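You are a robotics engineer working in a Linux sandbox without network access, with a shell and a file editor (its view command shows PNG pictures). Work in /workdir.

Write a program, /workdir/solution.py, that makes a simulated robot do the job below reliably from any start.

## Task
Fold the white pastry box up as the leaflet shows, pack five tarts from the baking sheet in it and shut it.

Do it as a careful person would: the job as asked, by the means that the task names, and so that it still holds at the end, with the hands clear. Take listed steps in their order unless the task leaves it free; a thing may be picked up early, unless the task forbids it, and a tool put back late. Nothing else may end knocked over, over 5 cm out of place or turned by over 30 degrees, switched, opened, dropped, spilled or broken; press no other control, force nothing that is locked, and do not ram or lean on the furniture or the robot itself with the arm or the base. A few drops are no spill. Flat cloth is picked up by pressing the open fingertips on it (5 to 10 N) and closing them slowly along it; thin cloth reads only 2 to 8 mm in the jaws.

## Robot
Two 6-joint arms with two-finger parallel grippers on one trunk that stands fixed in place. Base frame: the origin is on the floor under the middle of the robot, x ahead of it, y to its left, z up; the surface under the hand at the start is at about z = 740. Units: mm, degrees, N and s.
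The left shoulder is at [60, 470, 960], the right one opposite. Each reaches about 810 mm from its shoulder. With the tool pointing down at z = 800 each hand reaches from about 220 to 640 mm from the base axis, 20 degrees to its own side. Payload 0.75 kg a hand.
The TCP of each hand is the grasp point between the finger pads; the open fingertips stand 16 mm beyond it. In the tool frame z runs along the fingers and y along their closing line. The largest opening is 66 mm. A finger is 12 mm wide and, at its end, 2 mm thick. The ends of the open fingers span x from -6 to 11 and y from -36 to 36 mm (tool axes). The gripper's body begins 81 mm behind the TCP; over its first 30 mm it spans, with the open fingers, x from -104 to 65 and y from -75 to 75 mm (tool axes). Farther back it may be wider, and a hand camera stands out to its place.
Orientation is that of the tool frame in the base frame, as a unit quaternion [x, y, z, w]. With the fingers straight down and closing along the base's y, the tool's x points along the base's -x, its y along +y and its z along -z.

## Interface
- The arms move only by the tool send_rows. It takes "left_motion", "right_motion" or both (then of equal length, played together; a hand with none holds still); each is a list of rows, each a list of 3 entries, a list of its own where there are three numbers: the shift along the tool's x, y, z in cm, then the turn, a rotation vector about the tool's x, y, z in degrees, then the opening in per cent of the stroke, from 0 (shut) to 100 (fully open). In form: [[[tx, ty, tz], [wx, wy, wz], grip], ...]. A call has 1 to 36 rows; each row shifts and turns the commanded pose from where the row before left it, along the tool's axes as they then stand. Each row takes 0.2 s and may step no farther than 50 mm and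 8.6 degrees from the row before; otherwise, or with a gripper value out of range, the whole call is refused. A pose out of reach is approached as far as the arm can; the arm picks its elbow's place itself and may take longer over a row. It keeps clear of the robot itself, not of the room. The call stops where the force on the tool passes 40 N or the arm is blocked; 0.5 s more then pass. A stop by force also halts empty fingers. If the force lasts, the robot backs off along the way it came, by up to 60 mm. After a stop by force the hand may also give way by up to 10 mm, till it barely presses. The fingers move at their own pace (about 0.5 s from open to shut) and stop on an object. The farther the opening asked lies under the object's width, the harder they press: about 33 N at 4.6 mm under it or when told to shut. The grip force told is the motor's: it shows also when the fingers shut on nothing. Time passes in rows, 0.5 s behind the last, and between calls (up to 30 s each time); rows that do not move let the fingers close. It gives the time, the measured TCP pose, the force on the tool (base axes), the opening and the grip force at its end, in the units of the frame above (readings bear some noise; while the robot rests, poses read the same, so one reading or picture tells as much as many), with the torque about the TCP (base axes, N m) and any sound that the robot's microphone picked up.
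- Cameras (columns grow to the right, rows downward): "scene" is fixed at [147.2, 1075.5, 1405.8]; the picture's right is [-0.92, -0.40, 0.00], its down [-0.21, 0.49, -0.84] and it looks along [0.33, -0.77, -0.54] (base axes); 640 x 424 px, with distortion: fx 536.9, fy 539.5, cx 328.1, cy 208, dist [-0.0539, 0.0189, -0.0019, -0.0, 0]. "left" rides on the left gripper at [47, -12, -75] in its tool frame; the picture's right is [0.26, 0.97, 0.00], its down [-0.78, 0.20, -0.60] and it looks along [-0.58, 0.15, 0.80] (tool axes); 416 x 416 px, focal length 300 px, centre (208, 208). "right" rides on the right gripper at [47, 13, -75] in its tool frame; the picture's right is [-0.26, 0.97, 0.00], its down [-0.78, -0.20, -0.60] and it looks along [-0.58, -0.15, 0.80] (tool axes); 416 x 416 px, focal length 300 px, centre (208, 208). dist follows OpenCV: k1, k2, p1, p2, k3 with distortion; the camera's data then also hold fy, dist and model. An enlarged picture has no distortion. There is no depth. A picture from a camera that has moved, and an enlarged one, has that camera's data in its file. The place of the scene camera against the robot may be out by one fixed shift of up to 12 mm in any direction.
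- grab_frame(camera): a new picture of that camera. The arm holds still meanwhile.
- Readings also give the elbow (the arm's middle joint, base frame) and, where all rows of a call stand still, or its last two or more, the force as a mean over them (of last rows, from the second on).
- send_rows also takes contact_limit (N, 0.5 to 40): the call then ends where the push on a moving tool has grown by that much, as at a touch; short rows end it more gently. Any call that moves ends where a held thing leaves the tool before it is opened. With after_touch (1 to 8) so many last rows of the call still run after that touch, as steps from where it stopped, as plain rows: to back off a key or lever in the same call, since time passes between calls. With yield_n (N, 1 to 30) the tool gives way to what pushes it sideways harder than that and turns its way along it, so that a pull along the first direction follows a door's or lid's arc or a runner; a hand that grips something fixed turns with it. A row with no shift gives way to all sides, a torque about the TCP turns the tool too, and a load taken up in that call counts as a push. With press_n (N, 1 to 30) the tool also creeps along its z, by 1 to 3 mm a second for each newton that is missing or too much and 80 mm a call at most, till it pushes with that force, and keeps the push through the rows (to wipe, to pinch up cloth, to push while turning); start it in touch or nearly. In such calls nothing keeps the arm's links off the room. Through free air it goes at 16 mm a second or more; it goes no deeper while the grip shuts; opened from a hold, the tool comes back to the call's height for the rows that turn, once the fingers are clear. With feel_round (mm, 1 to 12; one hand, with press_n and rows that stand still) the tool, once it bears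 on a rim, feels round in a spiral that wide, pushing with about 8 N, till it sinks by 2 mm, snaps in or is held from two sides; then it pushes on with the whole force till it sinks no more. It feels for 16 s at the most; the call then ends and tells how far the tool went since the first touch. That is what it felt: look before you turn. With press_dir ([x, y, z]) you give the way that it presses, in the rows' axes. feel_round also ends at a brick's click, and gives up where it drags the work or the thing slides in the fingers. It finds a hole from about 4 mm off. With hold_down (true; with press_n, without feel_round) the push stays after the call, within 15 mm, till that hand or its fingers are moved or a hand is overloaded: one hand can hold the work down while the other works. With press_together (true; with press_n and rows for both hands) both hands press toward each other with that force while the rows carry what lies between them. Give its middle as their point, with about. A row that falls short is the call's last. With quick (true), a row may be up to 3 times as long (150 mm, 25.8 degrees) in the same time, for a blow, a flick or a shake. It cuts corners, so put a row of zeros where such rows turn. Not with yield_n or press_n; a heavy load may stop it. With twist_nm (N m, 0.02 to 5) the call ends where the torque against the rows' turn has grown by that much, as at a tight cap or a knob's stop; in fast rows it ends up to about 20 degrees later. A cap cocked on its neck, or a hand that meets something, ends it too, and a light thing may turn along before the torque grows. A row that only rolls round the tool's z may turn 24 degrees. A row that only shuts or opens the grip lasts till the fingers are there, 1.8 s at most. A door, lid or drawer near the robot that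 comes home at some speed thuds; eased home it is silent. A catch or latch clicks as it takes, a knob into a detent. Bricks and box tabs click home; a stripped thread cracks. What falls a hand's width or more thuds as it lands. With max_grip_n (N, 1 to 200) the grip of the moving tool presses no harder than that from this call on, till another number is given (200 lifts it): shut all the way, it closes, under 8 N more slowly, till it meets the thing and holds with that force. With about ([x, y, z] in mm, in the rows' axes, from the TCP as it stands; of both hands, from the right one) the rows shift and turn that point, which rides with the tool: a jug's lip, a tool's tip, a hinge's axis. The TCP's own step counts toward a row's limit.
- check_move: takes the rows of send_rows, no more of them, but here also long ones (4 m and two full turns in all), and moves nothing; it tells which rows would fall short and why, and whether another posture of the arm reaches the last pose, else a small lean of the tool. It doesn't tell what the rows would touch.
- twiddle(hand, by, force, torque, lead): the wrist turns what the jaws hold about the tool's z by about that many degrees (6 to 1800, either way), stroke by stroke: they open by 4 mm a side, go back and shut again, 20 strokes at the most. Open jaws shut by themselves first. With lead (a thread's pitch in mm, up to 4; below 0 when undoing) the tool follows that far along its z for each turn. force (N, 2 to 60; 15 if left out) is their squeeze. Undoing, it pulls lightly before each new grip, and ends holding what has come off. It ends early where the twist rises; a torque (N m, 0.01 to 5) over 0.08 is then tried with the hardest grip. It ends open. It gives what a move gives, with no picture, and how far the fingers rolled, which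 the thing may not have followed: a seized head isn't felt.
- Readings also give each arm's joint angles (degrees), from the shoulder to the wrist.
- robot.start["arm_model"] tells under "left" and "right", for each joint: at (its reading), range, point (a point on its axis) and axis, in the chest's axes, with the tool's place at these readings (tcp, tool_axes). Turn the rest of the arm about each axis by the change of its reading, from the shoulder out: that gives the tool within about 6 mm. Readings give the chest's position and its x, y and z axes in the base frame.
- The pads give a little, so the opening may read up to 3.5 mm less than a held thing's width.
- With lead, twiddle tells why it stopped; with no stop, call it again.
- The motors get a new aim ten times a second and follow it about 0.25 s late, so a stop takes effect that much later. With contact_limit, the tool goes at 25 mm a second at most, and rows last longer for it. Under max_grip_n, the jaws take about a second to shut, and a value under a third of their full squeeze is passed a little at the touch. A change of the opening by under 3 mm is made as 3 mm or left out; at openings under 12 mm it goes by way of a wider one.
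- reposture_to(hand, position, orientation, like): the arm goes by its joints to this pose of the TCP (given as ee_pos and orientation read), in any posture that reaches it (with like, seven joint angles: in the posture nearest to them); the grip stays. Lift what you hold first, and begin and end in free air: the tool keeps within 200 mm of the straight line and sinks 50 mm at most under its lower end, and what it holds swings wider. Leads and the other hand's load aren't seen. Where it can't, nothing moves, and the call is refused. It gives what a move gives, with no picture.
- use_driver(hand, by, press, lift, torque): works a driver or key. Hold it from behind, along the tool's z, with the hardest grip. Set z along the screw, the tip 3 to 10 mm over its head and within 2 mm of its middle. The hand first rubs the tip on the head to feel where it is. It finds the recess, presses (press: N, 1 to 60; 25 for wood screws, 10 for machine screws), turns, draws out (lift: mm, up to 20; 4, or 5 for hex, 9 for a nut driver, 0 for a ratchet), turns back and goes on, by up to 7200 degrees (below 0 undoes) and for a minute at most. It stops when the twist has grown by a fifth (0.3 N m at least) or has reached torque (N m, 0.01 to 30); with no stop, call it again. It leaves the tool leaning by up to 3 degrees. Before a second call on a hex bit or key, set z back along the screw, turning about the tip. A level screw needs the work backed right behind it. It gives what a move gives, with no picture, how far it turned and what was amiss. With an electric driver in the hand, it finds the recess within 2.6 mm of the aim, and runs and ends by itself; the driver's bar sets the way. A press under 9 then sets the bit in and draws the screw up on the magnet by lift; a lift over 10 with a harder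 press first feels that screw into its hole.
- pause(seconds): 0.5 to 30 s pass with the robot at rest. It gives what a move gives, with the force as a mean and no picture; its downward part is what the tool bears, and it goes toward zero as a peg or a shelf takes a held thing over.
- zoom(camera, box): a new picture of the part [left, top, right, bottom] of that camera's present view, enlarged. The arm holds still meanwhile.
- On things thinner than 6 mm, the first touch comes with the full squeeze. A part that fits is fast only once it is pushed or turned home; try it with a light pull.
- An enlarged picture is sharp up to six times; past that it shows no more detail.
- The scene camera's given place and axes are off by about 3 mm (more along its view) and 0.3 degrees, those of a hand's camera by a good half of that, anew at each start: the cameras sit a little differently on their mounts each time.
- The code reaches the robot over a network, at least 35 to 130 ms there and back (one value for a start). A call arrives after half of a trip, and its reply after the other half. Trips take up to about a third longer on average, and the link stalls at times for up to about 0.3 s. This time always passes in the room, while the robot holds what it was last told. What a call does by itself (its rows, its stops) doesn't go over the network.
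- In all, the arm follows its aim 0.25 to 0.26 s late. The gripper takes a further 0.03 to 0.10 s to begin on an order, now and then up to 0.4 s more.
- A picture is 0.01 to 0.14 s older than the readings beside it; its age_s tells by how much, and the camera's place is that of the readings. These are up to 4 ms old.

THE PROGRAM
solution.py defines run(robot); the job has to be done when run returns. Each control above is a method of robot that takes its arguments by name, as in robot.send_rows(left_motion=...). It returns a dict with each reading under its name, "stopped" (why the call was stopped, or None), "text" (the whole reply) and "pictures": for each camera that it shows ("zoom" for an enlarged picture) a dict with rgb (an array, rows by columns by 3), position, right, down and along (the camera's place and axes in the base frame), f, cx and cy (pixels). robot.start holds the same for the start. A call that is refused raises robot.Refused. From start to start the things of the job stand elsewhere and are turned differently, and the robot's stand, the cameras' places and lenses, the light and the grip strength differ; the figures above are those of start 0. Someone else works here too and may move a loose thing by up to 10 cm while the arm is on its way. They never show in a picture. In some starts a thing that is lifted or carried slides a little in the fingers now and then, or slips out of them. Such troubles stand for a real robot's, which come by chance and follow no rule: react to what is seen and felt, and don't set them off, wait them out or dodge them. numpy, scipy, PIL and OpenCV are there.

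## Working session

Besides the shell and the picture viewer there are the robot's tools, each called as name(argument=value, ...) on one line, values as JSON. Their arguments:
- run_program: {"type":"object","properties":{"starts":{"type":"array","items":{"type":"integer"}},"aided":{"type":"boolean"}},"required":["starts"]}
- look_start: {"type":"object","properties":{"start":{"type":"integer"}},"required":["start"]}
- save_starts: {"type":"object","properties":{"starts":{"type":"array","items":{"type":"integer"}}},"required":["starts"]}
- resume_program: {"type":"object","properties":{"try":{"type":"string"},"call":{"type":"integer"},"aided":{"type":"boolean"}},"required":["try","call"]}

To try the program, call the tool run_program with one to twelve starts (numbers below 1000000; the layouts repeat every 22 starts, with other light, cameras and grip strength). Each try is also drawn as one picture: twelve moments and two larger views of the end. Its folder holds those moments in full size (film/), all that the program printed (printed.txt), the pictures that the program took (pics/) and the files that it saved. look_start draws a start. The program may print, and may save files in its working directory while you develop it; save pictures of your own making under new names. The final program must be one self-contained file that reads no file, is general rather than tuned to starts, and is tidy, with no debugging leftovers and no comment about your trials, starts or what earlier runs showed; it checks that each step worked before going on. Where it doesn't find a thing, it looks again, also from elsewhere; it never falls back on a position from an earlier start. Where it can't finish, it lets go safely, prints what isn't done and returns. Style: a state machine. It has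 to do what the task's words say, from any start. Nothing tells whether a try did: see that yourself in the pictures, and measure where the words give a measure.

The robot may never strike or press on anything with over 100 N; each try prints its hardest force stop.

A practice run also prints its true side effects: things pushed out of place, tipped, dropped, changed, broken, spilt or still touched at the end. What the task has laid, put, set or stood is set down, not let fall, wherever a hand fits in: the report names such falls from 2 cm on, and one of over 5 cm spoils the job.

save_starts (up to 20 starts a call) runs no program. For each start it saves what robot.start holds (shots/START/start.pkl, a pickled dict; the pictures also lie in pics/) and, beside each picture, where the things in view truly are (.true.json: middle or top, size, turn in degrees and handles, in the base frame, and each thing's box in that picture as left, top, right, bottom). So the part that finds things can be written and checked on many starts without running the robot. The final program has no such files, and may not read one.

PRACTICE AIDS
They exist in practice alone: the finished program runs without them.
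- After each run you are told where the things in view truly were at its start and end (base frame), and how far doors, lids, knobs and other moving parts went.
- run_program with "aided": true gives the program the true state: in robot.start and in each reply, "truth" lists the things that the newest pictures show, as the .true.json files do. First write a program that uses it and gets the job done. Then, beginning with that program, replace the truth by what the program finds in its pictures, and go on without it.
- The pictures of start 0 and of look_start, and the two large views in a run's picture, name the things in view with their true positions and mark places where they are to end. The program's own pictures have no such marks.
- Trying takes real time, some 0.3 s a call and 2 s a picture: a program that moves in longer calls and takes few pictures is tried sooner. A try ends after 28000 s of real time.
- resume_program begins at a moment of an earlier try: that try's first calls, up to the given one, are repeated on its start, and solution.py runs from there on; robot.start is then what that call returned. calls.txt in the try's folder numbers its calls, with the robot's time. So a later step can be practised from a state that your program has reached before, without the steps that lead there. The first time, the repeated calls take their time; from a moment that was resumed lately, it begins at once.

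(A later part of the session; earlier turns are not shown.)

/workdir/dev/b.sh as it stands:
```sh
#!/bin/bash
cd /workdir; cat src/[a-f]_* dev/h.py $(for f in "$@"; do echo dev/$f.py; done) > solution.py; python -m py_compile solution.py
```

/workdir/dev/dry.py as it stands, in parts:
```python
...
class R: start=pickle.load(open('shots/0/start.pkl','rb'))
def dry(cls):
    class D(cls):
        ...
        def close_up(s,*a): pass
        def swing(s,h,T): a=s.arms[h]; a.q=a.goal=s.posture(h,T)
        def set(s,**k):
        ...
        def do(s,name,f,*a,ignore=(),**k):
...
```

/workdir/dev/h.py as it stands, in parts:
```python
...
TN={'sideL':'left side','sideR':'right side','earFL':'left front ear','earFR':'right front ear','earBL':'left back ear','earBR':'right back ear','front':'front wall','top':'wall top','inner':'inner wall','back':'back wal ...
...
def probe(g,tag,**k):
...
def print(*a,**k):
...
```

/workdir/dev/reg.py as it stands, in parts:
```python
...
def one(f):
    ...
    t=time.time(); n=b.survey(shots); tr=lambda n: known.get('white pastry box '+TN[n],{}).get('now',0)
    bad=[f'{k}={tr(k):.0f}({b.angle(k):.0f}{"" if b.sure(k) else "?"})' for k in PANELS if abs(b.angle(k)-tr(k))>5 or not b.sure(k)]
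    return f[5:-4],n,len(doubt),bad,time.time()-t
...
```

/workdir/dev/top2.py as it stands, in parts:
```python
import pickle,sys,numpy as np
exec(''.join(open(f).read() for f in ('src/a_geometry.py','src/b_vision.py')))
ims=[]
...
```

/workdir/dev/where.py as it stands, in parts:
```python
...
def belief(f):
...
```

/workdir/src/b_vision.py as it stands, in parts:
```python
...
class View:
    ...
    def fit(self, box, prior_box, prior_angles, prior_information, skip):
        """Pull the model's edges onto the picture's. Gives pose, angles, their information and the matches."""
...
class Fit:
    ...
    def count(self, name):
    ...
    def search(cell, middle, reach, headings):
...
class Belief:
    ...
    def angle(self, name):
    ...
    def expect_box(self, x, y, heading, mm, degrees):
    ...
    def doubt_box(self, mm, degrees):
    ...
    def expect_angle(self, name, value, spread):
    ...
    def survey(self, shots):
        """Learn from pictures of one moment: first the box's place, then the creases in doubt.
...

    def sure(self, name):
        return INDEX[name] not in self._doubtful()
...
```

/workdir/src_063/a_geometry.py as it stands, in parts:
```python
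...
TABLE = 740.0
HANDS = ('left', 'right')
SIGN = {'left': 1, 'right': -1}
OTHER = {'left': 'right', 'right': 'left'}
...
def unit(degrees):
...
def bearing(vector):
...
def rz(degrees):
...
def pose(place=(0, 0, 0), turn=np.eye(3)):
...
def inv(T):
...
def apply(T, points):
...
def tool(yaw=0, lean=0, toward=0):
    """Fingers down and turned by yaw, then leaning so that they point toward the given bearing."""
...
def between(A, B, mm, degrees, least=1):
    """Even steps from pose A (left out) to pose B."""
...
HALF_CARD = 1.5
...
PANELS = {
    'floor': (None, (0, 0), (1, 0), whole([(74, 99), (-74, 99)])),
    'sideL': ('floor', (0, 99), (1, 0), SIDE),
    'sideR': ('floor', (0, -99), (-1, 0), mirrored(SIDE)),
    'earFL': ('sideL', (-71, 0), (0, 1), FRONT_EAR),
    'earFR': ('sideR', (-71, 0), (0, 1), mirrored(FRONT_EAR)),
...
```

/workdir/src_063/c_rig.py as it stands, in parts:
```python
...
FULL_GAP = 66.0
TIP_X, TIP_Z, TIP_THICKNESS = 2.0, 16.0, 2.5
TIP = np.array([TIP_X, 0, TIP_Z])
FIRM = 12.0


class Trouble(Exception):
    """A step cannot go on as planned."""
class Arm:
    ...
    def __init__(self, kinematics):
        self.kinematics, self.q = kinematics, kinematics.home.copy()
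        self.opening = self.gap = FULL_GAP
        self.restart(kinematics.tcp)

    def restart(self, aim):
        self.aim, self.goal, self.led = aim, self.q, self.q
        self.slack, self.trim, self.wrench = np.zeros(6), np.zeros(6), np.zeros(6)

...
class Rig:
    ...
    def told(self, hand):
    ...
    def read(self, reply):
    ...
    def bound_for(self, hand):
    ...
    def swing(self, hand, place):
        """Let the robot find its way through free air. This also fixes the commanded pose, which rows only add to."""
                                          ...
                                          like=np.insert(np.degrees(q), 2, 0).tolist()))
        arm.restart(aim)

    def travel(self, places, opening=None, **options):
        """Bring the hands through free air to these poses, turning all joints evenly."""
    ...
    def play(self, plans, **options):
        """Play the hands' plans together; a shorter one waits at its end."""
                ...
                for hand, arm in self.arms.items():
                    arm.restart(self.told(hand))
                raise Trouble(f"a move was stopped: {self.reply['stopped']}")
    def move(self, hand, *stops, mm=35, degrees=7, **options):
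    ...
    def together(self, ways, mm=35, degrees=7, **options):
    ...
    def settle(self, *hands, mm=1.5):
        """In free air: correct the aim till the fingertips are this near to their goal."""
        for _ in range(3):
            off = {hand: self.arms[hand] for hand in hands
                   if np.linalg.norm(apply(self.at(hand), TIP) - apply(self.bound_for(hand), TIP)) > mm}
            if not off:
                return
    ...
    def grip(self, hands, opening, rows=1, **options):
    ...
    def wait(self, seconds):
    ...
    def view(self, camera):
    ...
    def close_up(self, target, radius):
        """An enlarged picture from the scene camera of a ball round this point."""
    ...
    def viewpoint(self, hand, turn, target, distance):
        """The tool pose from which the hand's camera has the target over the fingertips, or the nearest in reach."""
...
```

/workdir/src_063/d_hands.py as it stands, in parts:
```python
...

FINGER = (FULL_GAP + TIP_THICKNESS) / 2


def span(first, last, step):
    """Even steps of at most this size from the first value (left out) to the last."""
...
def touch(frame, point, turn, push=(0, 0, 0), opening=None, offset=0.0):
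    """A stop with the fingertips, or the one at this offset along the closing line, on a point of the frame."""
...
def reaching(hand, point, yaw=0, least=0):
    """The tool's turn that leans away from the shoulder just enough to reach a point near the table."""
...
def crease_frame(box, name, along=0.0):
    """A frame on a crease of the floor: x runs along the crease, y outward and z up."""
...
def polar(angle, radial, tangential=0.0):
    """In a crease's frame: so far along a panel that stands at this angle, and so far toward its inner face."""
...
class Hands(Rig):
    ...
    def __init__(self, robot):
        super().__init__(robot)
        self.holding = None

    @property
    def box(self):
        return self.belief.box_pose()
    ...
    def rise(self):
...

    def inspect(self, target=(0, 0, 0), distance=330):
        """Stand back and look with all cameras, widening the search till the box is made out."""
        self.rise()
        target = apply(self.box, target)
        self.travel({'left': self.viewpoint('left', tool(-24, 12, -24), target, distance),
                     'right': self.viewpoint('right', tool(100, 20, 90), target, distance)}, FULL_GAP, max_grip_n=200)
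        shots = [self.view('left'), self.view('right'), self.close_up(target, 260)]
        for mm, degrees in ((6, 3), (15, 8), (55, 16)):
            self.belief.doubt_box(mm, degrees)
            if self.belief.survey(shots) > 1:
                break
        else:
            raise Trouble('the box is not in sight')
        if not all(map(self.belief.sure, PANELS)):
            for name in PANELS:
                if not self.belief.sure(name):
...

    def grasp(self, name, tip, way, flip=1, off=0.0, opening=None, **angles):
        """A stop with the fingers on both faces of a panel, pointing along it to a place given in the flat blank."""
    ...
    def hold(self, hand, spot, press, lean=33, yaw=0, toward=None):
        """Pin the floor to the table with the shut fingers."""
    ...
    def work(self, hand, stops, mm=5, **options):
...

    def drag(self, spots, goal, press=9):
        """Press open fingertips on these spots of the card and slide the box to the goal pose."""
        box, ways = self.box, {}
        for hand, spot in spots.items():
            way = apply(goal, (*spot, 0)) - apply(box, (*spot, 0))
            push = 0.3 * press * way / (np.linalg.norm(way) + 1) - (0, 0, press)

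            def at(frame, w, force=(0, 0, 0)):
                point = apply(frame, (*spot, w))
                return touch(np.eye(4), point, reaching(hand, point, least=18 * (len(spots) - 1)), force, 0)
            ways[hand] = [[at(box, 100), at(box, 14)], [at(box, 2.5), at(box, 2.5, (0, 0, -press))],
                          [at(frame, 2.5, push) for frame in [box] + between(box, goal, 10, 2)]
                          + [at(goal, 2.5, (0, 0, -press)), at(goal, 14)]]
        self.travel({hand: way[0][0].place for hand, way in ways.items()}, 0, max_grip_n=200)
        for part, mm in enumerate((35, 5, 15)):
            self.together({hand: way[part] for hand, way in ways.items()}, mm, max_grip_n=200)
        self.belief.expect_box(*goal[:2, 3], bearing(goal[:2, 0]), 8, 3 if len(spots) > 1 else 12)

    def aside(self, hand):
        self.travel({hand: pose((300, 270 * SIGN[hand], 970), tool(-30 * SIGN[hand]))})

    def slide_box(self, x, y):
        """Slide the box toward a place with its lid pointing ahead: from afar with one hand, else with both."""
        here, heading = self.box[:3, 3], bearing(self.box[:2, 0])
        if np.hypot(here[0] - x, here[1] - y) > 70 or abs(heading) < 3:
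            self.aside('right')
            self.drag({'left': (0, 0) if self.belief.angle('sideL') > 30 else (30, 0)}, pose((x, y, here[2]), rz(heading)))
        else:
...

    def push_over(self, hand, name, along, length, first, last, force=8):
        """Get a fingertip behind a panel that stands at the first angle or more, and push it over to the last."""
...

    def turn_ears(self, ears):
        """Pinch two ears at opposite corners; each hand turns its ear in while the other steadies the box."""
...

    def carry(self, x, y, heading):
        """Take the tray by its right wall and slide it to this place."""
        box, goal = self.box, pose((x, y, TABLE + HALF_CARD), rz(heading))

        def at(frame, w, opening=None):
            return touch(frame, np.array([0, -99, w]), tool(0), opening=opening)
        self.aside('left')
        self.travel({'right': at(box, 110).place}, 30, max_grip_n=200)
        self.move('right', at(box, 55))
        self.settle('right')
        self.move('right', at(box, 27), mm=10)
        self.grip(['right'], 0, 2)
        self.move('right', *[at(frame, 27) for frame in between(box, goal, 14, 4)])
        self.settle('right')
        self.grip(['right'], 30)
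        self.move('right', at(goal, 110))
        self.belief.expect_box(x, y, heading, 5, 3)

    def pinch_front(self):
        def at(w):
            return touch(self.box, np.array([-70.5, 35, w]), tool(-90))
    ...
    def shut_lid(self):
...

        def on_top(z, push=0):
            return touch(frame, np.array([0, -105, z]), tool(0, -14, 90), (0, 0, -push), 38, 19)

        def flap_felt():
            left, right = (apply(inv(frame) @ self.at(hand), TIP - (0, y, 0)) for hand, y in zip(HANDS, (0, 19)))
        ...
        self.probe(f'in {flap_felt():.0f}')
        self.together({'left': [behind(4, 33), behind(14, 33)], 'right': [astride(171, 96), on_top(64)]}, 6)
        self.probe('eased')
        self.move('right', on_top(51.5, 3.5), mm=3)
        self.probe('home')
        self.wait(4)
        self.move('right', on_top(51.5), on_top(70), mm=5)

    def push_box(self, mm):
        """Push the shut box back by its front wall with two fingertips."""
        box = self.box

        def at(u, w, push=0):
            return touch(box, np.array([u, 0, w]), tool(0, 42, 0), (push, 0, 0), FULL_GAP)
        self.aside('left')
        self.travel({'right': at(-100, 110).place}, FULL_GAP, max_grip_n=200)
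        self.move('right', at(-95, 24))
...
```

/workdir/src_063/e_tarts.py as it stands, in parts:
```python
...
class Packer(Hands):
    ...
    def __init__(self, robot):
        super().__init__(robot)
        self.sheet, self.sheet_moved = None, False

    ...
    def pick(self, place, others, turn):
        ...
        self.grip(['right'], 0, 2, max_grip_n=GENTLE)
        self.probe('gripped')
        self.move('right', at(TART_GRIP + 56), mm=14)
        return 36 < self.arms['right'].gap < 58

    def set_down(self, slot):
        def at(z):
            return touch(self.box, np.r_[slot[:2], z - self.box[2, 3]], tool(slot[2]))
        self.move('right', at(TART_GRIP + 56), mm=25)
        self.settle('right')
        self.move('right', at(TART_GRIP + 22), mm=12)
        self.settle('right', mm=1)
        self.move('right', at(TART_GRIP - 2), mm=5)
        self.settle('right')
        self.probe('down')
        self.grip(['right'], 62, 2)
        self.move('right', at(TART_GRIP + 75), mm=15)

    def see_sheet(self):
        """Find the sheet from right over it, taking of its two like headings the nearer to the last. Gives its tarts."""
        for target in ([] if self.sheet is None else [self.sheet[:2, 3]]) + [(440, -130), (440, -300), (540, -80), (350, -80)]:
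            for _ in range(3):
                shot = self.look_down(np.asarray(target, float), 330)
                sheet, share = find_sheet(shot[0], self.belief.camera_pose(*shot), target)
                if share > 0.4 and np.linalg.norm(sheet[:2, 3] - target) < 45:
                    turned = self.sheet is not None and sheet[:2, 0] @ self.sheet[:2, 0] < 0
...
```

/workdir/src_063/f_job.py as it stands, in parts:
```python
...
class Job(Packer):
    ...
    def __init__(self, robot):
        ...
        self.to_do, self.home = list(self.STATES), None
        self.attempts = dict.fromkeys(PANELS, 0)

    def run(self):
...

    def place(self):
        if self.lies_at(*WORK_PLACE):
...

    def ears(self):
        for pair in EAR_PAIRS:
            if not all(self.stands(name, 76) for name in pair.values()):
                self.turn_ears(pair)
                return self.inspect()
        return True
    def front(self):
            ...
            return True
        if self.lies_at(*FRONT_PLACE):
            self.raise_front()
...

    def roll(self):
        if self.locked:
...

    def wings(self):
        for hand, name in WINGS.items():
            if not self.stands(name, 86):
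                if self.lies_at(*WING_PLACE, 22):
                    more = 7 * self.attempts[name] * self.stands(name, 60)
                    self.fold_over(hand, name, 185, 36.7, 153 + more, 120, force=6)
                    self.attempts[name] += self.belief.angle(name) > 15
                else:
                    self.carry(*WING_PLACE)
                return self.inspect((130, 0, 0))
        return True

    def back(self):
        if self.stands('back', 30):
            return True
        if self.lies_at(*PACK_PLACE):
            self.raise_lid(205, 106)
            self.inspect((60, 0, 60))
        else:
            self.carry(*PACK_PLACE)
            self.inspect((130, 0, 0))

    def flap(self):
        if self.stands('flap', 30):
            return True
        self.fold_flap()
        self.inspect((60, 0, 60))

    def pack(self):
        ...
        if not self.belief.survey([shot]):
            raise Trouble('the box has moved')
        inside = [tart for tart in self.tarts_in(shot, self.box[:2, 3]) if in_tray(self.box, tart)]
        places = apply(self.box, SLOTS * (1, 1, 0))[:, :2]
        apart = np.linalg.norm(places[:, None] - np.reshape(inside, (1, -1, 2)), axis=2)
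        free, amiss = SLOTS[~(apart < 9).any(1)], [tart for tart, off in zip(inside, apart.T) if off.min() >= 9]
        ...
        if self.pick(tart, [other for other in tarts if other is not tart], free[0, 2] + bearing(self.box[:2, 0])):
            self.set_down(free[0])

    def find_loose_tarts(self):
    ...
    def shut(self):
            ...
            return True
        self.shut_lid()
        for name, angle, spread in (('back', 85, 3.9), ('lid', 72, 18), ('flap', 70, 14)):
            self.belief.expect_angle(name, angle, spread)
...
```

```bash
cd /workdir && sed -i 's/for k in PANELS if abs/for k in TN if abs/' dev/reg.py && OMP_NUM_THREADS=1 python dev/reg.py 063
```

```text
063_start0/survey027 3 3 earBL=-53(-25)
063_start0/survey033 3 1 sideR=6(112) earBR=0(45?)
063_start0/survey035 3 1 sideR=6(112) earBR=0(45?)
063_start0/survey037 3 1 sideR=6(112) earBR=0(45?)
063_start0/survey039 3 1 sideR=6(112) earBR=0(45?)
063_start0/survey041 3 1 sideR=6(112) earBR=0(45?)
063_start0/survey043 3 1 sideR=6(112) earBR=0(45?)
063_start0/survey045 3 1 sideR=6(112) earBR=0(45?)
063_start13/survey027 3 3 earBL=-67(-35)
063_start13/survey039 3 2 earBL=71(87)
063_start13/survey048 3 1 top=6(0)
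063_start13/survey055 3 1 top=90(83) inner=89(96) wingL=142(82)
063_start13/survey058 3 1 top=90(83) inner=89(96) wingL=100(76)
063_start13/survey061 3 1 top=90(83) inner=89(96) wingL=106(79)
063_start13/survey064 3 1 top=90(83) inner=89(96) wingL=109(80)
063_start13/survey067 3 1 top=90(83) inner=89(96) wingL=114(79)
063_start13/survey070 3 1 top=90(83) inner=89(96) wingL=117(78)
063_start13/survey073 3 1 top=90(83) inner=89(96) wingL=122(78)
063_start13/survey076 3 1 top=90(83) inner=89(96) wingL=122(79)
063_start13/survey079 3 1 top=90(83) inner=89(96) wingL=126(79)
063_start13/survey082 3 1 top=90(83) inner=89(96) wingL=129(79)
063_start13/survey085 3 1 top=90(83) inner=89(96) wingL=127(79)
063_start3/survey026 3 3 earBL=-61(-31)
063_start3/survey038 3 2 earFR=89(70?) earBL=71(88)
063_start3/survey043 3 1 front=47(54) top=14(0)
063_start3/survey050 3 1 top=90(83) inner=89(96) wingL=156(91)
063_start3/survey054 3 1 top=90(83) inner=89(96)
063_start3/survey057 3 1 top=90(83) inner=89(96)
063_start3/survey062 2 2 top=90(83) inner=89(96)
063_start3/survey064 2 3 top=90(84) inner=90(95) flap=46(40)
063_start3/survey103 2 2 flap=87(39)
063_start7/survey027 3 3 earBL=-68(-36)
063_start7/survey039 3 2 earFR=86(70?)
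063_start7/survey051 3 1 front=43(51) top=16(0)
063_start7/survey058 3 1 top=90(84) inner=90(96) wingL=150(88)
063_start7/survey062 3 1 top=90(84) inner=90(96)
063_start7/survey065 3 1 top=90(84) inner=90(95)
063_start7/survey070 2 2 inner=90(96) lid=7(12)
063_start7/survey072 2 3 back=44(37) lid=7(15) flap=45(35)
063_start7/survey110 3 2 flap=87(47)
48 surveys 2.1 s
```

```bash
cd /workdir && python dev/sv.py 063_start3 38
```

```text
3 box[396.  24.   6.][404,25,6] sideL=88(90) sideR=91(92) earFL=88(89) earFR=89(70?) earBL=71(88) earBR=89(89) 2.7s
```

View /workdir/dev/v.png

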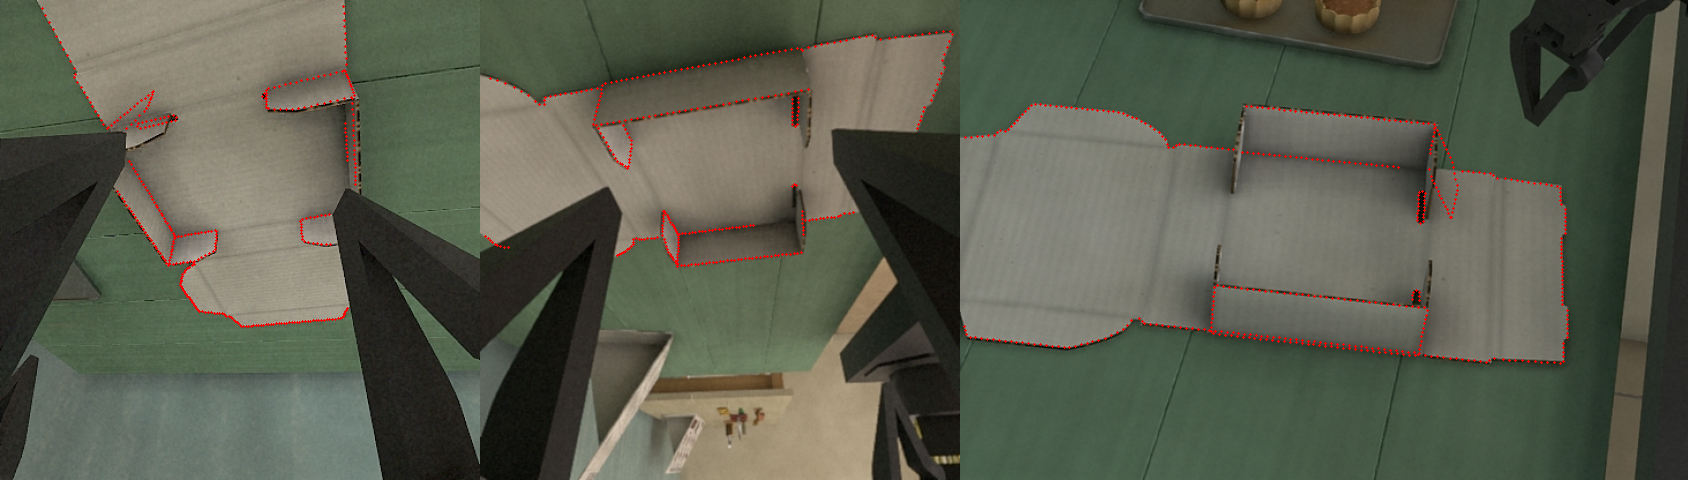

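```bash
cd /workdir && python - <<'E'
def sub(p,a,b,new):
    s=open(p).read(); i=s.index(a); j=s.index(b,i); open(p,'w').write(s[:i]+new+s[j:])
def rep(p,old,new):
    s=open(p).read(); assert s.count(old)==1,(old,s.count(old)); open(p,'w').write(s.replace(old,new))
D='src/d_hands.py'; C='src/c_rig.py'; E='src/e_tarts.py'; F='src/f_job.py'
rep(D,"FINGER = (FULL_GAP + TIP_THICKNESS) / 2\n",'''FINGER = (FULL_GAP + TIP_THICKNESS) / 2
OUTLOOKS = [{'left': tool(-24, 12, -24), 'right': tool(100, 20, 90)},
            {'left': tool(-70, 5, -70), 'right': tool(25, 12, 25)}]
''')
sub(D,"    def inspect(","    def grasp(",'''    def inspect(self, target=(0, 0, 0), distance=330):
        """Stand back and look with all cameras, and from elsewhere too if something stays in doubt."""
        self.rise()
        target, shots = apply(self.box, target), []
        for turns in OUTLOOKS:
            self.travel({hand: self.viewpoint(hand, turns[hand], target, distance) for hand in HANDS}, FULL_GAP, max_grip_n=200)
            self.rejoin()
            shots += [self.view('left'), self.view('right'), self.close_up(target, 260)]
            found = self.belief.search(shots)
            if found and all(map(self.belief.sure, PANELS)):
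                return
        if not found:
            raise Trouble('the box is not in sight')

''')
sub(D,"    def drag(","    def aside(",'''    def drag(self, spots, goal, press=9):
        """Press the fingertips on these spots of the card and slide the box to the goal pose."""
        def at(hand, frame, w, force=(0, 0, 0), beyond=np.zeros(3)):
            point = apply(frame, (*spots[hand], w)) + beyond
            return touch(np.eye(4), point, reaching(hand, point, least=18 * (len(spots) - 1)), force, 0)
        box, down = self.box, np.array([0, 0, -press])
        ways = {hand: apply(goal, (*spot, 0)) - apply(box, (*spot, 0)) for hand, spot in spots.items()}
        push = {hand: down + 0.3 * press * way / (np.linalg.norm(way) + 1) for hand, way in ways.items()}
        self.travel({hand: at(hand, box, 100).place for hand in spots}, 0, max_grip_n=200)
        self.together({hand: [at(hand, box, 14)] for hand in spots})
        self.together({hand: [at(hand, box, 2.5), at(hand, box, 2.5, down)] for hand in spots}, 5)
        frames = [box] + between(box, goal, 10 if len(spots) == 1 else 5, 2)
        self.together({hand: [at(hand, frame, 2.5, push[hand]) for frame in frames] for hand in spots}, 15)
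        beyond = dict.fromkeys(spots, np.zeros(3))
        for _ in range(3):
            lag = {hand: (apply(goal, (*spot, 0)) - apply(self.at(hand), TIP)) * (1, 1, 0) for hand, spot in spots.items()}
            self.probe(f'dragged {[l.round() for l in lag.values()]}')
            if max(map(np.linalg.norm, lag.values())) < 4:
                break
            beyond = {hand: np.clip(beyond[hand] + lag[hand], -25, 25) for hand in spots}
            self.together({hand: [at(hand, goal, 2.5, push[hand], beyond[hand])] for hand in spots}, 5)
        self.together({hand: [at(hand, goal, 2.5, down), at(hand, goal, 14)] for hand in spots}, 8)
        self.belief.expect_box(*goal[:2, 3], bearing(goal[:2, 0]), 8, 4 if len(spots) > 1 else 12)

''')
rep(D,"""self.drag({'left': (0, 0) if self.belief.angle('sideL') > 30 else (30, 0)}, pose""","""self.drag({'left': (0, 0) if self.belief.angle('sideL') > 30 else (30, 0)}, pose""")
sub(D,"    def push_over(","    def turn_ears(",'''    def push_over(self, hand, name, along, length, last, forces, dwell):
        """Get a fingertip behind a slightly raised panel, push it over to the last angle and keep it there a while."""
        sign, frame, radius, first = SIGN[hand], crease_frame(self.box, name, along), length - 11, 23

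        def at(point, force=(0, 0, 0)):
            return touch(frame, np.array(point, float), tool(90 - 90 * sign, 50, -90), force, FULL_GAP, sign * FINGER)
        self.move(hand, at((0, length + 21, 50)), max_grip_n=200)
        self.work(hand, [at((0, length + 15, 5)), at((0, length - 5, 5))], 12)
        self.probe('under')
        over = [at(polar(a, radius, -4), polar(a, 0, np.interp(a, (first, 58, 130, last), forces))) for a in span(first, last, 7)]
        back = [at(polar(a, radius, -4)) for a in span(last - 8, 78, 10)]
        self.work(hand, over + over[-1:] * round(dwell / ROW_TIME) + back, 6)
        self.work(hand, [at(polar(78, radius, -4) + (0, 28, w)) for w in (12, 47)], 10)

    def lift_edge(self, hand, name, along, length, pin):
        """Pin the blank down this far inside a crease, and lift the panel on it by its edge if it still lies flat."""
        sign, frame, flat = SIGN[hand], crease_frame(self.box, name, along), self.belief.angle(name) < 15
        self.aside(hand)
        self.hold(OTHER[hand], apply(inv(self.box) @ frame, (0, -pin, 0))[:2], 16, 28)
        self.belief.expect_angle(name, 78, 22)
        if flat:
            way = [(polar(a, length, -1), (0, np.interp(a, (25, 60), (-14, -9)), np.interp(a, (0, 25, 50), (1.5, 2, 0))))
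                   for a in np.r_[0, 5:19:3, 22:58:5]]
            self.poke(hand, frame, tool(90 - 90 * sign, 9, -90), sign,
                      way + [(polar(57, length + 6), (0, 0, 0)), (polar(47, length + 18), (0, 0, 0))])

''')
sub(D,"    def carry(","    def pinch_front(",'''    def carry(self, x, y, heading):
        """Take the box by its right wall and slide it to this place."""
        box, goal, wall = self.box, pose((x, y, TABLE + HALF_CARD), rz(heading)), self.belief.angle('sideR')

        def at(frame, height, opening=None):
            point = np.array([0, -99 - height * unit(wall)[0], height])
            return touch(frame, point, tool(0, 90 - wall, 90), opening=opening)
        self.aside('left')
        self.travel({'right': at(box, 110).place}, 30, max_grip_n=200)
        self.move('right', at(box, 55))
        self.settle('right')
        self.move('right', at(box, 27), mm=10)
        self.grip(['right'], 0, 2)
        self.move('right', *[at(frame, 27) for frame in between(box, goal, 14, 4)])
        self.settle('right')
        self.grip(['right'], 30)
        self.move('right', at(goal, 110))
        self.belief.expect_box(x, y, heading, 5, 3)

''')
rep(C,"FIRM = 12.0\n","FIRM, ROW_TIME = 12.0, 0.2\n")
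rep(C,"""        self.opening = self.gap = FULL_GAP
        self.restart(kinematics.tcp)

    def restart(self, aim):
        self.aim, self.goal, self.led = aim, self.q, self.q
""","""        self.opening = self.gap = FULL_GAP
        self.restart(kinematics.tcp, False)

    def restart(self, aim, exact):
        self.aim, self.exact, self.goal, self.led = aim, exact, self.q, self.q
""")
rep(C,"        arm.restart(aim)\n",'''        arm.restart(aim, True)

    def lag(self, hand):
        return np.linalg.norm(apply(self.at(hand), TIP) - apply(self.bound_for(hand), TIP))

    def rejoin(self):
        """In free air: fix the commanded pose anew where a stop has lost track of it."""
        for hand, arm in self.arms.items():
            if not arm.exact or self.lag(hand) > 8:
                self.swing(hand, self.bound_for(hand))
''')
rep(C,"arm.restart(self.told(hand))","arm.restart(self.told(hand), False)")
rep(C,"""            off = {hand: self.arms[hand] for hand in hands
                   if np.linalg.norm(apply(self.at(hand), TIP) - apply(self.bound_for(hand), TIP)) > mm}
""","""            off = {hand: self.arms[hand] for hand in hands if self.lag(hand) > mm}
""")
rep('src/b_vision.py',"    def sure(self, name):",'''    def search(self, shots):
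        """Survey the box, widening the search till most of the pictures fit. Tells whether they do."""
        x, P = self.x.copy(), self.P.copy()
        for mm, degrees in ((6, 3), (16, 8), (58, 18)):
            self.doubt_box(mm, degrees)
            if self.survey(shots) >= max(2, len(shots) / 2):
                return True
            self.x, self.P = x.copy(), P.copy()
        return False

    def sure(self, name):''')
sub(F,"    def place(self):","    def ears(self):",'''    def bring(self, place):
        if self.stands('sideR', 80) and self.stands('earFR', 60):
            self.carry(*place)
        else:
            self.slide_box(*place[:2])
        self.inspect((0, 0, 0) if place is FRONT_PLACE else (130, 0, 0) if self.locked else (40, 0, 0))

    def place(self):
        return self.lies_at(*WORK_PLACE) or self.bring(WORK_PLACE)

    def sides(self):
        for hand, name in SIDES.items():
            if not self.stands(name, 80):
                if not self.lies_at(*WORK_PLACE, 26):
                    return self.bring(WORK_PLACE)
                for ear in ('earF', 'earB'):
                    self.belief.expect_angle(ear + name[-1], -22, 17)
                self.lift_edge(hand, name, -10, 45, 131)
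                self.push_over(hand, name, -10, 45, 156, (2, 6, 6, 14), 6.5)
                return self.inspect()
        return True

''')
rep(F,"""                self.turn_ears(pair)
""","""                if not self.lies_at(*WORK_PLACE, 30):
                    return self.bring(WORK_PLACE)
                self.turn_ears(pair)
""")
sub(F,"        if self.lies_at(*FRONT_PLACE):","    def roll(self):",'''        if not self.lies_at(*FRONT_PLACE):
            return self.bring(FRONT_PLACE)
        self.raise_front()
        self.inspect((-40, 0, 0))

''')
sub(F,"    def wings(self):","    def flap(self):",'''    def wings(self):
        for hand, name in WINGS.items():
            if not self.stands(name, 85):
                if not self.lies_at(*WING_PLACE, 22):
                    return self.bring(WING_PLACE)
                dwell = 3.0 if self.stands(name, 70) else 0.6
                self.lift_edge(hand, name, 185, 36.7, 120)
                self.push_over(hand, name, 185, 36.7, 168, (2, 8.5, 9, 14), dwell)
                return self.inspect((130, 0, 0))
        return True

    def back(self):
        if self.stands('back', 30):
            return True
        if not self.lies_at(*PACK_PLACE):
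            return self.bring(PACK_PLACE)
        self.raise_lid(205, 106)
        self.inspect((60, 0, 60))

''')
rep(F,"        self.attempts = dict.fromkeys(PANELS, 0)\n","")
rep(F,"""        self.fold_flap()
""","""        if not self.lies_at(*PACK_PLACE, 24):
            return self.bring(PACK_PLACE)
        self.fold_flap()
""")
rep(F,"""            raise Trouble('the box has moved')
""","""            raise Trouble('the box has moved')
        if not self.lies_at(*PACK_PLACE, 30):
            return self.bring(PACK_PLACE)
""")
rep(F,"""        self.holding = None
        self.play({hand: [(arm.goal""","""        self.holding = None
        if self.taken_from is not None and self.holds_tart():
            self.lower(self.taken_from)
        self.play({hand: [(arm.goal""")
rep(E,"self.sheet, self.sheet_moved = None, False","self.sheet, self.sheet_moved, self.taken_from = None, False, None")
sub(E,"        self.probe('gripped')","    def see_sheet(",'''        self.probe('gripped')
        self.taken_from = at(TART_GRIP).place
        self.move('right', at(TART_GRIP + 56), mm=14)
        return self.holds_tart()

    def holds_tart(self):
        return 36 < self.arms['right'].gap < 58

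    def lower(self, place):
        """Carry the tart over the walls to this pose of the tool and set it down."""
        def at(height):
            return pose((0, 0, height)) @ place
        self.taken_from, here = None, self.bound_for('right')
        self.move('right', pose((0, 0, place[2, 3] + 56 - here[2, 3])) @ here, at(56), mm=25)
        self.settle('right')
        self.move('right', at(22), mm=12)
        self.settle('right', mm=1)
        self.move('right', at(-2), mm=5)
        self.settle('right')
        self.probe('down')
        self.grip(['right'], 62, 2)
        self.move('right', at(75), mm=15)

''')
rep(E,"        self.taken_from, here = None, self.bound_for('right')\n","        here = self.bound_for('right')\n")
rep(E,"        self.grip(['right'], 62, 2)\n","        self.taken_from = None\n        self.grip(['right'], 62, 2)\n")
rep(F,"            self.set_down(free[0])\n","            self.lower(touch(self.box, np.r_[free[0, :2], TART_GRIP - self.box[2, 3]], tool(free[0, 2])).place)\n")
rep(F,"""        if self.taken_from is not None and self.holds_tart():
            self.lower(self.taken_from)
""","""        place, self.taken_from = self.taken_from, None
        if place is not None and self.holds_tart():
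            self.lower(place)
""")
E
cat dev/d1.py; cat dev/d2.py
```

```text
exec(open('dev/dry.py').read())
g=dry(Packer); tray=dict(sideL=90,sideR=90,earFL=90,earFR=90,earBL=90,earBR=90,front=90,top=84,inner=96,wingL=95,wingR=95)
for y in (-115,-95):
  g.belief.expect_box(370,y,90,1,1); g.set(**tray,back=44,lid=6,flap=46); g.aside('left'); g.aside('right')
  def pr(t):
    if t[0]=='[': v=np.array(t.strip('[]').split(),float); g.set(back=v[0],lid=v[1]-v[0]); g.ignore=()
    if t=='astride': g.ignore=('flap','lid')
    print('  ',t,*[f'{k}={v:.0f}@{i}' for k,(v,i) in g.rec.items() if v<{'-jstep':-16,'limit':12,'sing':15,'reach':25,'hands':35,'table':8,'platform':25,'card':6}[k]]); g.rec={}
  g.probe=pr
  g.do('shut',g.shut_lid)
for t in ((540,-80),(600,20),(350,-80),(300,-400),(440,-300),(370,-100),(560,-270)):
  g.do(str(t),g.look_down,np.array(t,float),330)
exec(open('dev/dry.py').read())
import json
for s in range(20):
    st=pickle.load(open(f'shots/{s}/start.pkl','rb')); v=View('scene',st['pictures']['scene']); p,sh=find_blank(v,v.told); print(s,np.round(p),round(sh,2),end='; ')
print()
L=[(317,130,-10),(402,285,-3),(433,244,23),(365,339,3),(323,147,32),(252,225,2),(332,233,-32),(293,112,18),(312,84,3),(396,314,-5)]
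for l in L:
    g=dry(Job); g.belief.expect_box(*l,1,1); g.find_flat_box=lambda:None; print(l,end=' '); g.do('cal',g.calibrate)
    g.do('  insp',g.inspect,(40,0,0)); g.do('  slide',g.slide_box,385,30); g.belief.expect_box(385,30,l[2],1,1); g.do('  insp',g.inspect,(40,0,0)); g.do('  slide2',g.slide_box,385,30)
```

```bash
cd /workdir && cat > dev/ed.py <<'E'
def sub(p,a,b,new):
    s=open(p).read(); assert s.count(a)==1,(a,s.count(a)); i=s.index(a); j=s.index(b,i); open(p,'w').write(s[:i]+new+s[j:])
def rep(p,old,new):
    s=open(p).read(); assert s.count(old)==1,(old,s.count(old)); open(p,'w').write(s.replace(old,new))
A='src/a_geometry.py'; B='src/b_vision.py'; D='src/d_hands.py'; C='src/c_rig.py'; E='src/e_tarts.py'; F='src/f_job.py'
E
python - <<'E'
exec(open('dev/ed.py').read()); import re
sub(D,"    def inspect(","        for turns in OUTLOOKS",'''    def focus(self):
        """The part of the box that matters at this stage of the folding."""
        if self.belief.angle('back') > 25:
            return (0, 0, 20) if self.belief.angle('lid') > 45 else (60, 0, 60)
        return (130, 0, 0) if self.belief.angle('inner') > 80 else (0, 0, 0)

    def inspect(self):
        """Stand back and look with all cameras, and from elsewhere too if something stays in doubt."""
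        self.rise()
        target, shots = apply(self.box, self.focus()), []
''')
rep(D,"turns[hand], target, distance)","turns[hand], target, 330)")
s=open(F).read(); s=re.sub(r'self\.inspect\(\(.*','self.inspect()',s); open(F,'w').write(s)
rep(D,"""        def on_top(z, push=0):
            return touch(frame, np.array([0, -105, z]), tool(0, -14, 90), (0, 0, -push), 38, 19)

""","")
rep(D,"[astride(171, 96), on_top(64)]","[astride(171, 96), self.on_top(64)]")
sub(D,"        self.probe('eased')","    def push_box(",'''        self.probe('eased')
        self.press_lid()

    def on_top(self, height, push=0):
        return touch(crease_frame(self.box, 'back'), np.array([0, -105, height]), tool(0, -14, 90), (0, 0, -push), 38, 19)

    def press_lid(self):
        self.move('right', self.on_top(64))
        self.move('right', self.on_top(51.5, 3.5), mm=3)
        self.probe('home')
        self.wait(4)
        self.move('right', self.on_top(51.5), self.on_top(70), mm=5)

''')
sub(F,"        self.shut_lid()\n","        for name, angle, spread in (('back', 85",'''        if self.stands('lid', 158 - self.belief.angle('back')):
            self.travel({'right': self.on_top(130).place}, 38)
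            self.press_lid()
        elif not self.lies_at(*PACK_PLACE, 34):
            return self.bring(PACK_PLACE)
        else:
            self.shut_lid()
''')
E
sed -i "s/def swing(s,h,T): a=s.arms\[h\]; a.q=a.goal=s.posture(h,T)/def swing(s,h,T): a=s.arms[h]; a.q=a.goal=s.posture(h,T); a.exact=True/" dev/dry.py
cat > dev/d4.py <<'E'
exec(open('dev/dry.py').read())
g=dry(Job); tray=dict(sideL=88,sideR=84,earFL=90,earFR=90,earBL=90,earBR=90)
def insp(n):
    g.belief.sure=lambda n:False; g.do('insp '+n,g.inspect); del g.belief.sure
g.belief.expect_box(385,30,0,1,1); insp('flat'); g.set(**tray); insp('tray')
g.do('carry',g.carry,*FRONT_PLACE,ignore=PANELS); g.set(front=48); insp('front')
g.set(front=90,top=84,inner=96,sideR=90); insp('rolled'); g.do('carry',g.carry,*WING_PLACE,ignore=PANELS); insp('wing')
for h,n in WINGS.items():
    g.set(**{n:0}); g.do('lift',g.lift_edge,h,n,185,36.7,120,ignore=(n,'lid')); g.do('over',g.push_over,h,n,185,36.7,168,(2,8.5,9,14),.6,ignore=(n,'lid')); g.set(**{n:92}); insp(n)
g.do('carry',g.carry,*PACK_PLACE,ignore=PANELS); insp('pack'); g.set(back=46,lid=7,flap=46); insp('raised')
for p in ((330,-20,70),(440,-40,100),(300,-150,90)):
    g.belief.expect_box(*p,1,1); insp(str(p)); g.do('carry',g.carry,*PACK_PLACE,ignore=('sideR',))
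g.set(back=87,lid=92,flap=87); insp('shut'); g.do('press',lambda:(g.travel({'right':g.on_top(130).place},38),g.press_lid()))
g.belief.expect_box(380,168,90,1,1); insp('away')
for l in [(365,339,3),(252,225,2),(433,244,23)]:
    g.set(**dict.fromkeys(TN if 0 else list(PANELS)[1:],0)); g.belief.expect_box(*l,1,1); insp(str(l))
E
python dev/d4.py
```

```text
insp flat [27] hands=1@25b[-39 -3 350]l[-110 -14 -127]r[-110  0 -142] 
insp tray [28] hands=1@26b[-39 -3 350]l[-110 -14 -127]r[-110  0 -142] 
carry [26] hands=23@1b[-62 23 316]l[-92 -45 -90]r[-110  23 -97] 
insp front [30] hands=0@28b[-40 -4 350]l[-110 -15 -127]r[-110  0 -142] 
insp rolled [29] reach=22@25l hands=1@27b[ 89 -4 344]l[-110 -16 -121]r[-110  0 -134] 
carry [36] hands=3@1b[ 75  1 331]l[-111 -25 -97]r[-110  -0 -112] 
insp wing [30] hands=1@28b[ 90 -3 350]l[-110 -14 -126]r[-110  -0 -142] 
lift [76] hands=23@1b[ 68 23 316]l[-96 -45 -89]r[-110  23 -97] 
over [58] 
insp wingL [38] hands=1@36b[ 90 -3 350]l[-110 -14 -126]r[-110  -0 -142] 
lift [82] hands=3@1b[ 85 -9 329]l[-112 -21 -105]r[-110  23 -105] 
over [58] 
insp wingR [39] hands=1@37b[ 90 -3 350]l[-110 -14 -126]r[-110  -0 -142] 
carry [44] hands=23@1b[ 68 23 316]l[-96 -45 -89]r[-110  23 -97] 
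insp pack [22] hands=1@20b[143 56 319]l[-86 -24 -98]r[-102  23 -112] 
insp raised [28] hands=1@26b[ 73 55 379]l[-86 -23 -97]r[-102  23 -112] 
insp (330, -20, 70) [28] hands=1@22b[ 30 32 391]l[-110 -16 -111]r[-110  23 -127] 
carry [31] hands=28@1b[ 60 66 376]l[ -89 -50 -102]r[-110  23 -97] 
insp (440, -40, 100) [23] reach=22@5r hands=1@21b[ 64 40 411]l[-110 -15 -127]r[-110  0 -142] 
carry [6] hands=17@1b[ 93 57 376]l[-96 -40 -99]r[-110  23 -97] the right hand does not reach [537. -21. 868.]
insp (300, -150, 90) [28] hands=1@23b[ 48 40 393]l[-110 -16 -111]r[-102  23 -134] 
carry [36] hands=41@1b[ 69 55 376]l[-105 -64 -95]r[-110  8 -97] card=12@27rwingR 
insp shut [27] reach=22@5r hands=1@25b[ 14 55 338]l[-85 -23 -96]r[-102  23 -112] 
press [38] hands=1@4b[ 28 53 383]l[ -77 -16 -142]r[ 15  26 -225] 
insp away [33] reach=24@33r hands=1@3b[-246  44 345]l[-86 -0 -98]r[ 36  5 -225] 
insp (365, 339, 3) [28] -jstep=-17@4r reach=22@2r hands=34@1b[ -72 -193 336]l[-115 -56 -92]r[-110  23 -97] 
insp (252, 225, 2) [66] -jstep=-19@11l limit=7@66rj3 reach=22@66r 
insp (433, 244, 23) [0] the right hand does not reach [114.  50. 946.]
```

```bash
cd /workdir && cat > dev/d5.py <<'E'
exec(open('dev/dry.py').read())
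g=dry(Job); g.belief.sure=lambda n:False
for L,Rr in [((-100,5,-100),(30,12,30)),((-100,12,-100),(30,22,30)),((-85,15,-85),(35,22,35)),((-80,20,-80),(40,25,40)),((-70,22,-70),(40,25,40)),((-110,10,-90),(35,18,45))]:
    OUTLOOKS[1]={'left':tool(*L),'right':tool(*Rr)}; print(L,Rr)
    for p,a in (((385,30,0),{}),((275,10,0),dict(inner=96)),((370,-100,90),dict(back=46)),((433,244,23),{}),((380,168,90),dict(back=87,lid=92))):
        g.aside('left'); g.aside('right'); g.set(**{**dict.fromkeys(list(PANELS)[1:],0),**a}); g.belief.expect_box(*p,1,1); g.do('   '+str(p),lambda:(g.inspect(),g.rise(),g.aside('left')))
E
python dev/d5.py | sed 's/b\[[^ ]* .*\]r\[[^]]*\]//' | tr '\n' ' ' | sed 's/  */ /g; s/(-/\n(-/g'
```

```text
(-100, 5, -100) (30, 12, 30) (385, 30, 0) [42] hands=1@24 (275, 10, 0) [42] hands=1@24 (370, -100, 90) [40] hands=1@19 (433, 244, 23) [42] -jstep=-17@30r reach=18@15r (380, 168, 90) [41] -jstep=-20@29r reach=15@27r hands=1@20 
(-100, 12, -100) (30, 22, 30) (385, 30, 0) [42] hands=22@20 (275, 10, 0) [42] hands=22@20 (370, -100, 90) [39] hands=20@19 (433, 244, 23) [42] -jstep=-18@30r reach=18@15r (380, 168, 90) [41] hands=17@19 
(-85, 15, -85) (35, 22, 35) (385, 30, 0) [39] hands=41@19 (275, 10, 0) [38] hands=41@19 (370, -100, 90) [36] hands=38@18 (433, 244, 23) [38] -jstep=-19@28r reach=17@26r (380, 168, 90) [38] hands=39@18 
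(-80, 20, -80) (40, 25, 40) (385, 30, 0) [38] (275, 10, 0) [38] (370, -100, 90) [36] (433, 244, 23) [38] -jstep=-18@28r reach=18@15r (380, 168, 90) [38] 
(-70, 22, -70) (40, 25, 40) (385, 30, 0) [37] (275, 10, 0) [37] (370, -100, 90) [35] (433, 244, 23) [38] -jstep=-18@28r reach=18@15r (380, 168, 90) [37] 
(-110, 10, -90) (35, 18, 45) (385, 30, 0) [44] hands=10@20 (275, 10, 0) [43] hands=11@20 (370, -100, 90) [42] hands=9@19 (433, 244, 23) [44] -jstep=-17@31r reach=18@15r (380, 168, 90) [43] hands=5@19 
```

```bash
cd /workdir && python - <<'E'
exec(open('dev/ed.py').read())
rep(D,"{'left': tool(-70, 5, -70), 'right': tool(25, 12, 25)}","{'left': tool(-70, 22, -70), 'right': tool(40, 25, 40)}")
E
python dev/d4.py | cut -c1-110 | grep -v '\] $'; dev/b.sh
```

```text
insp (440, -40, 100) [22] reach=22@5r 
carry [7] the right hand does not reach [537. -21. 868.]
carry [34] card=12@25rwingR 
insp shut [26] reach=22@5r 
insp (365, 339, 3) [25] reach=22@25r 
insp (252, 225, 2) [16] -jstep=-19@4r reach=20@2r the right hand does not reach [103. 131. 905.]
insp (433, 244, 23) [21] reach=18@12r 
```

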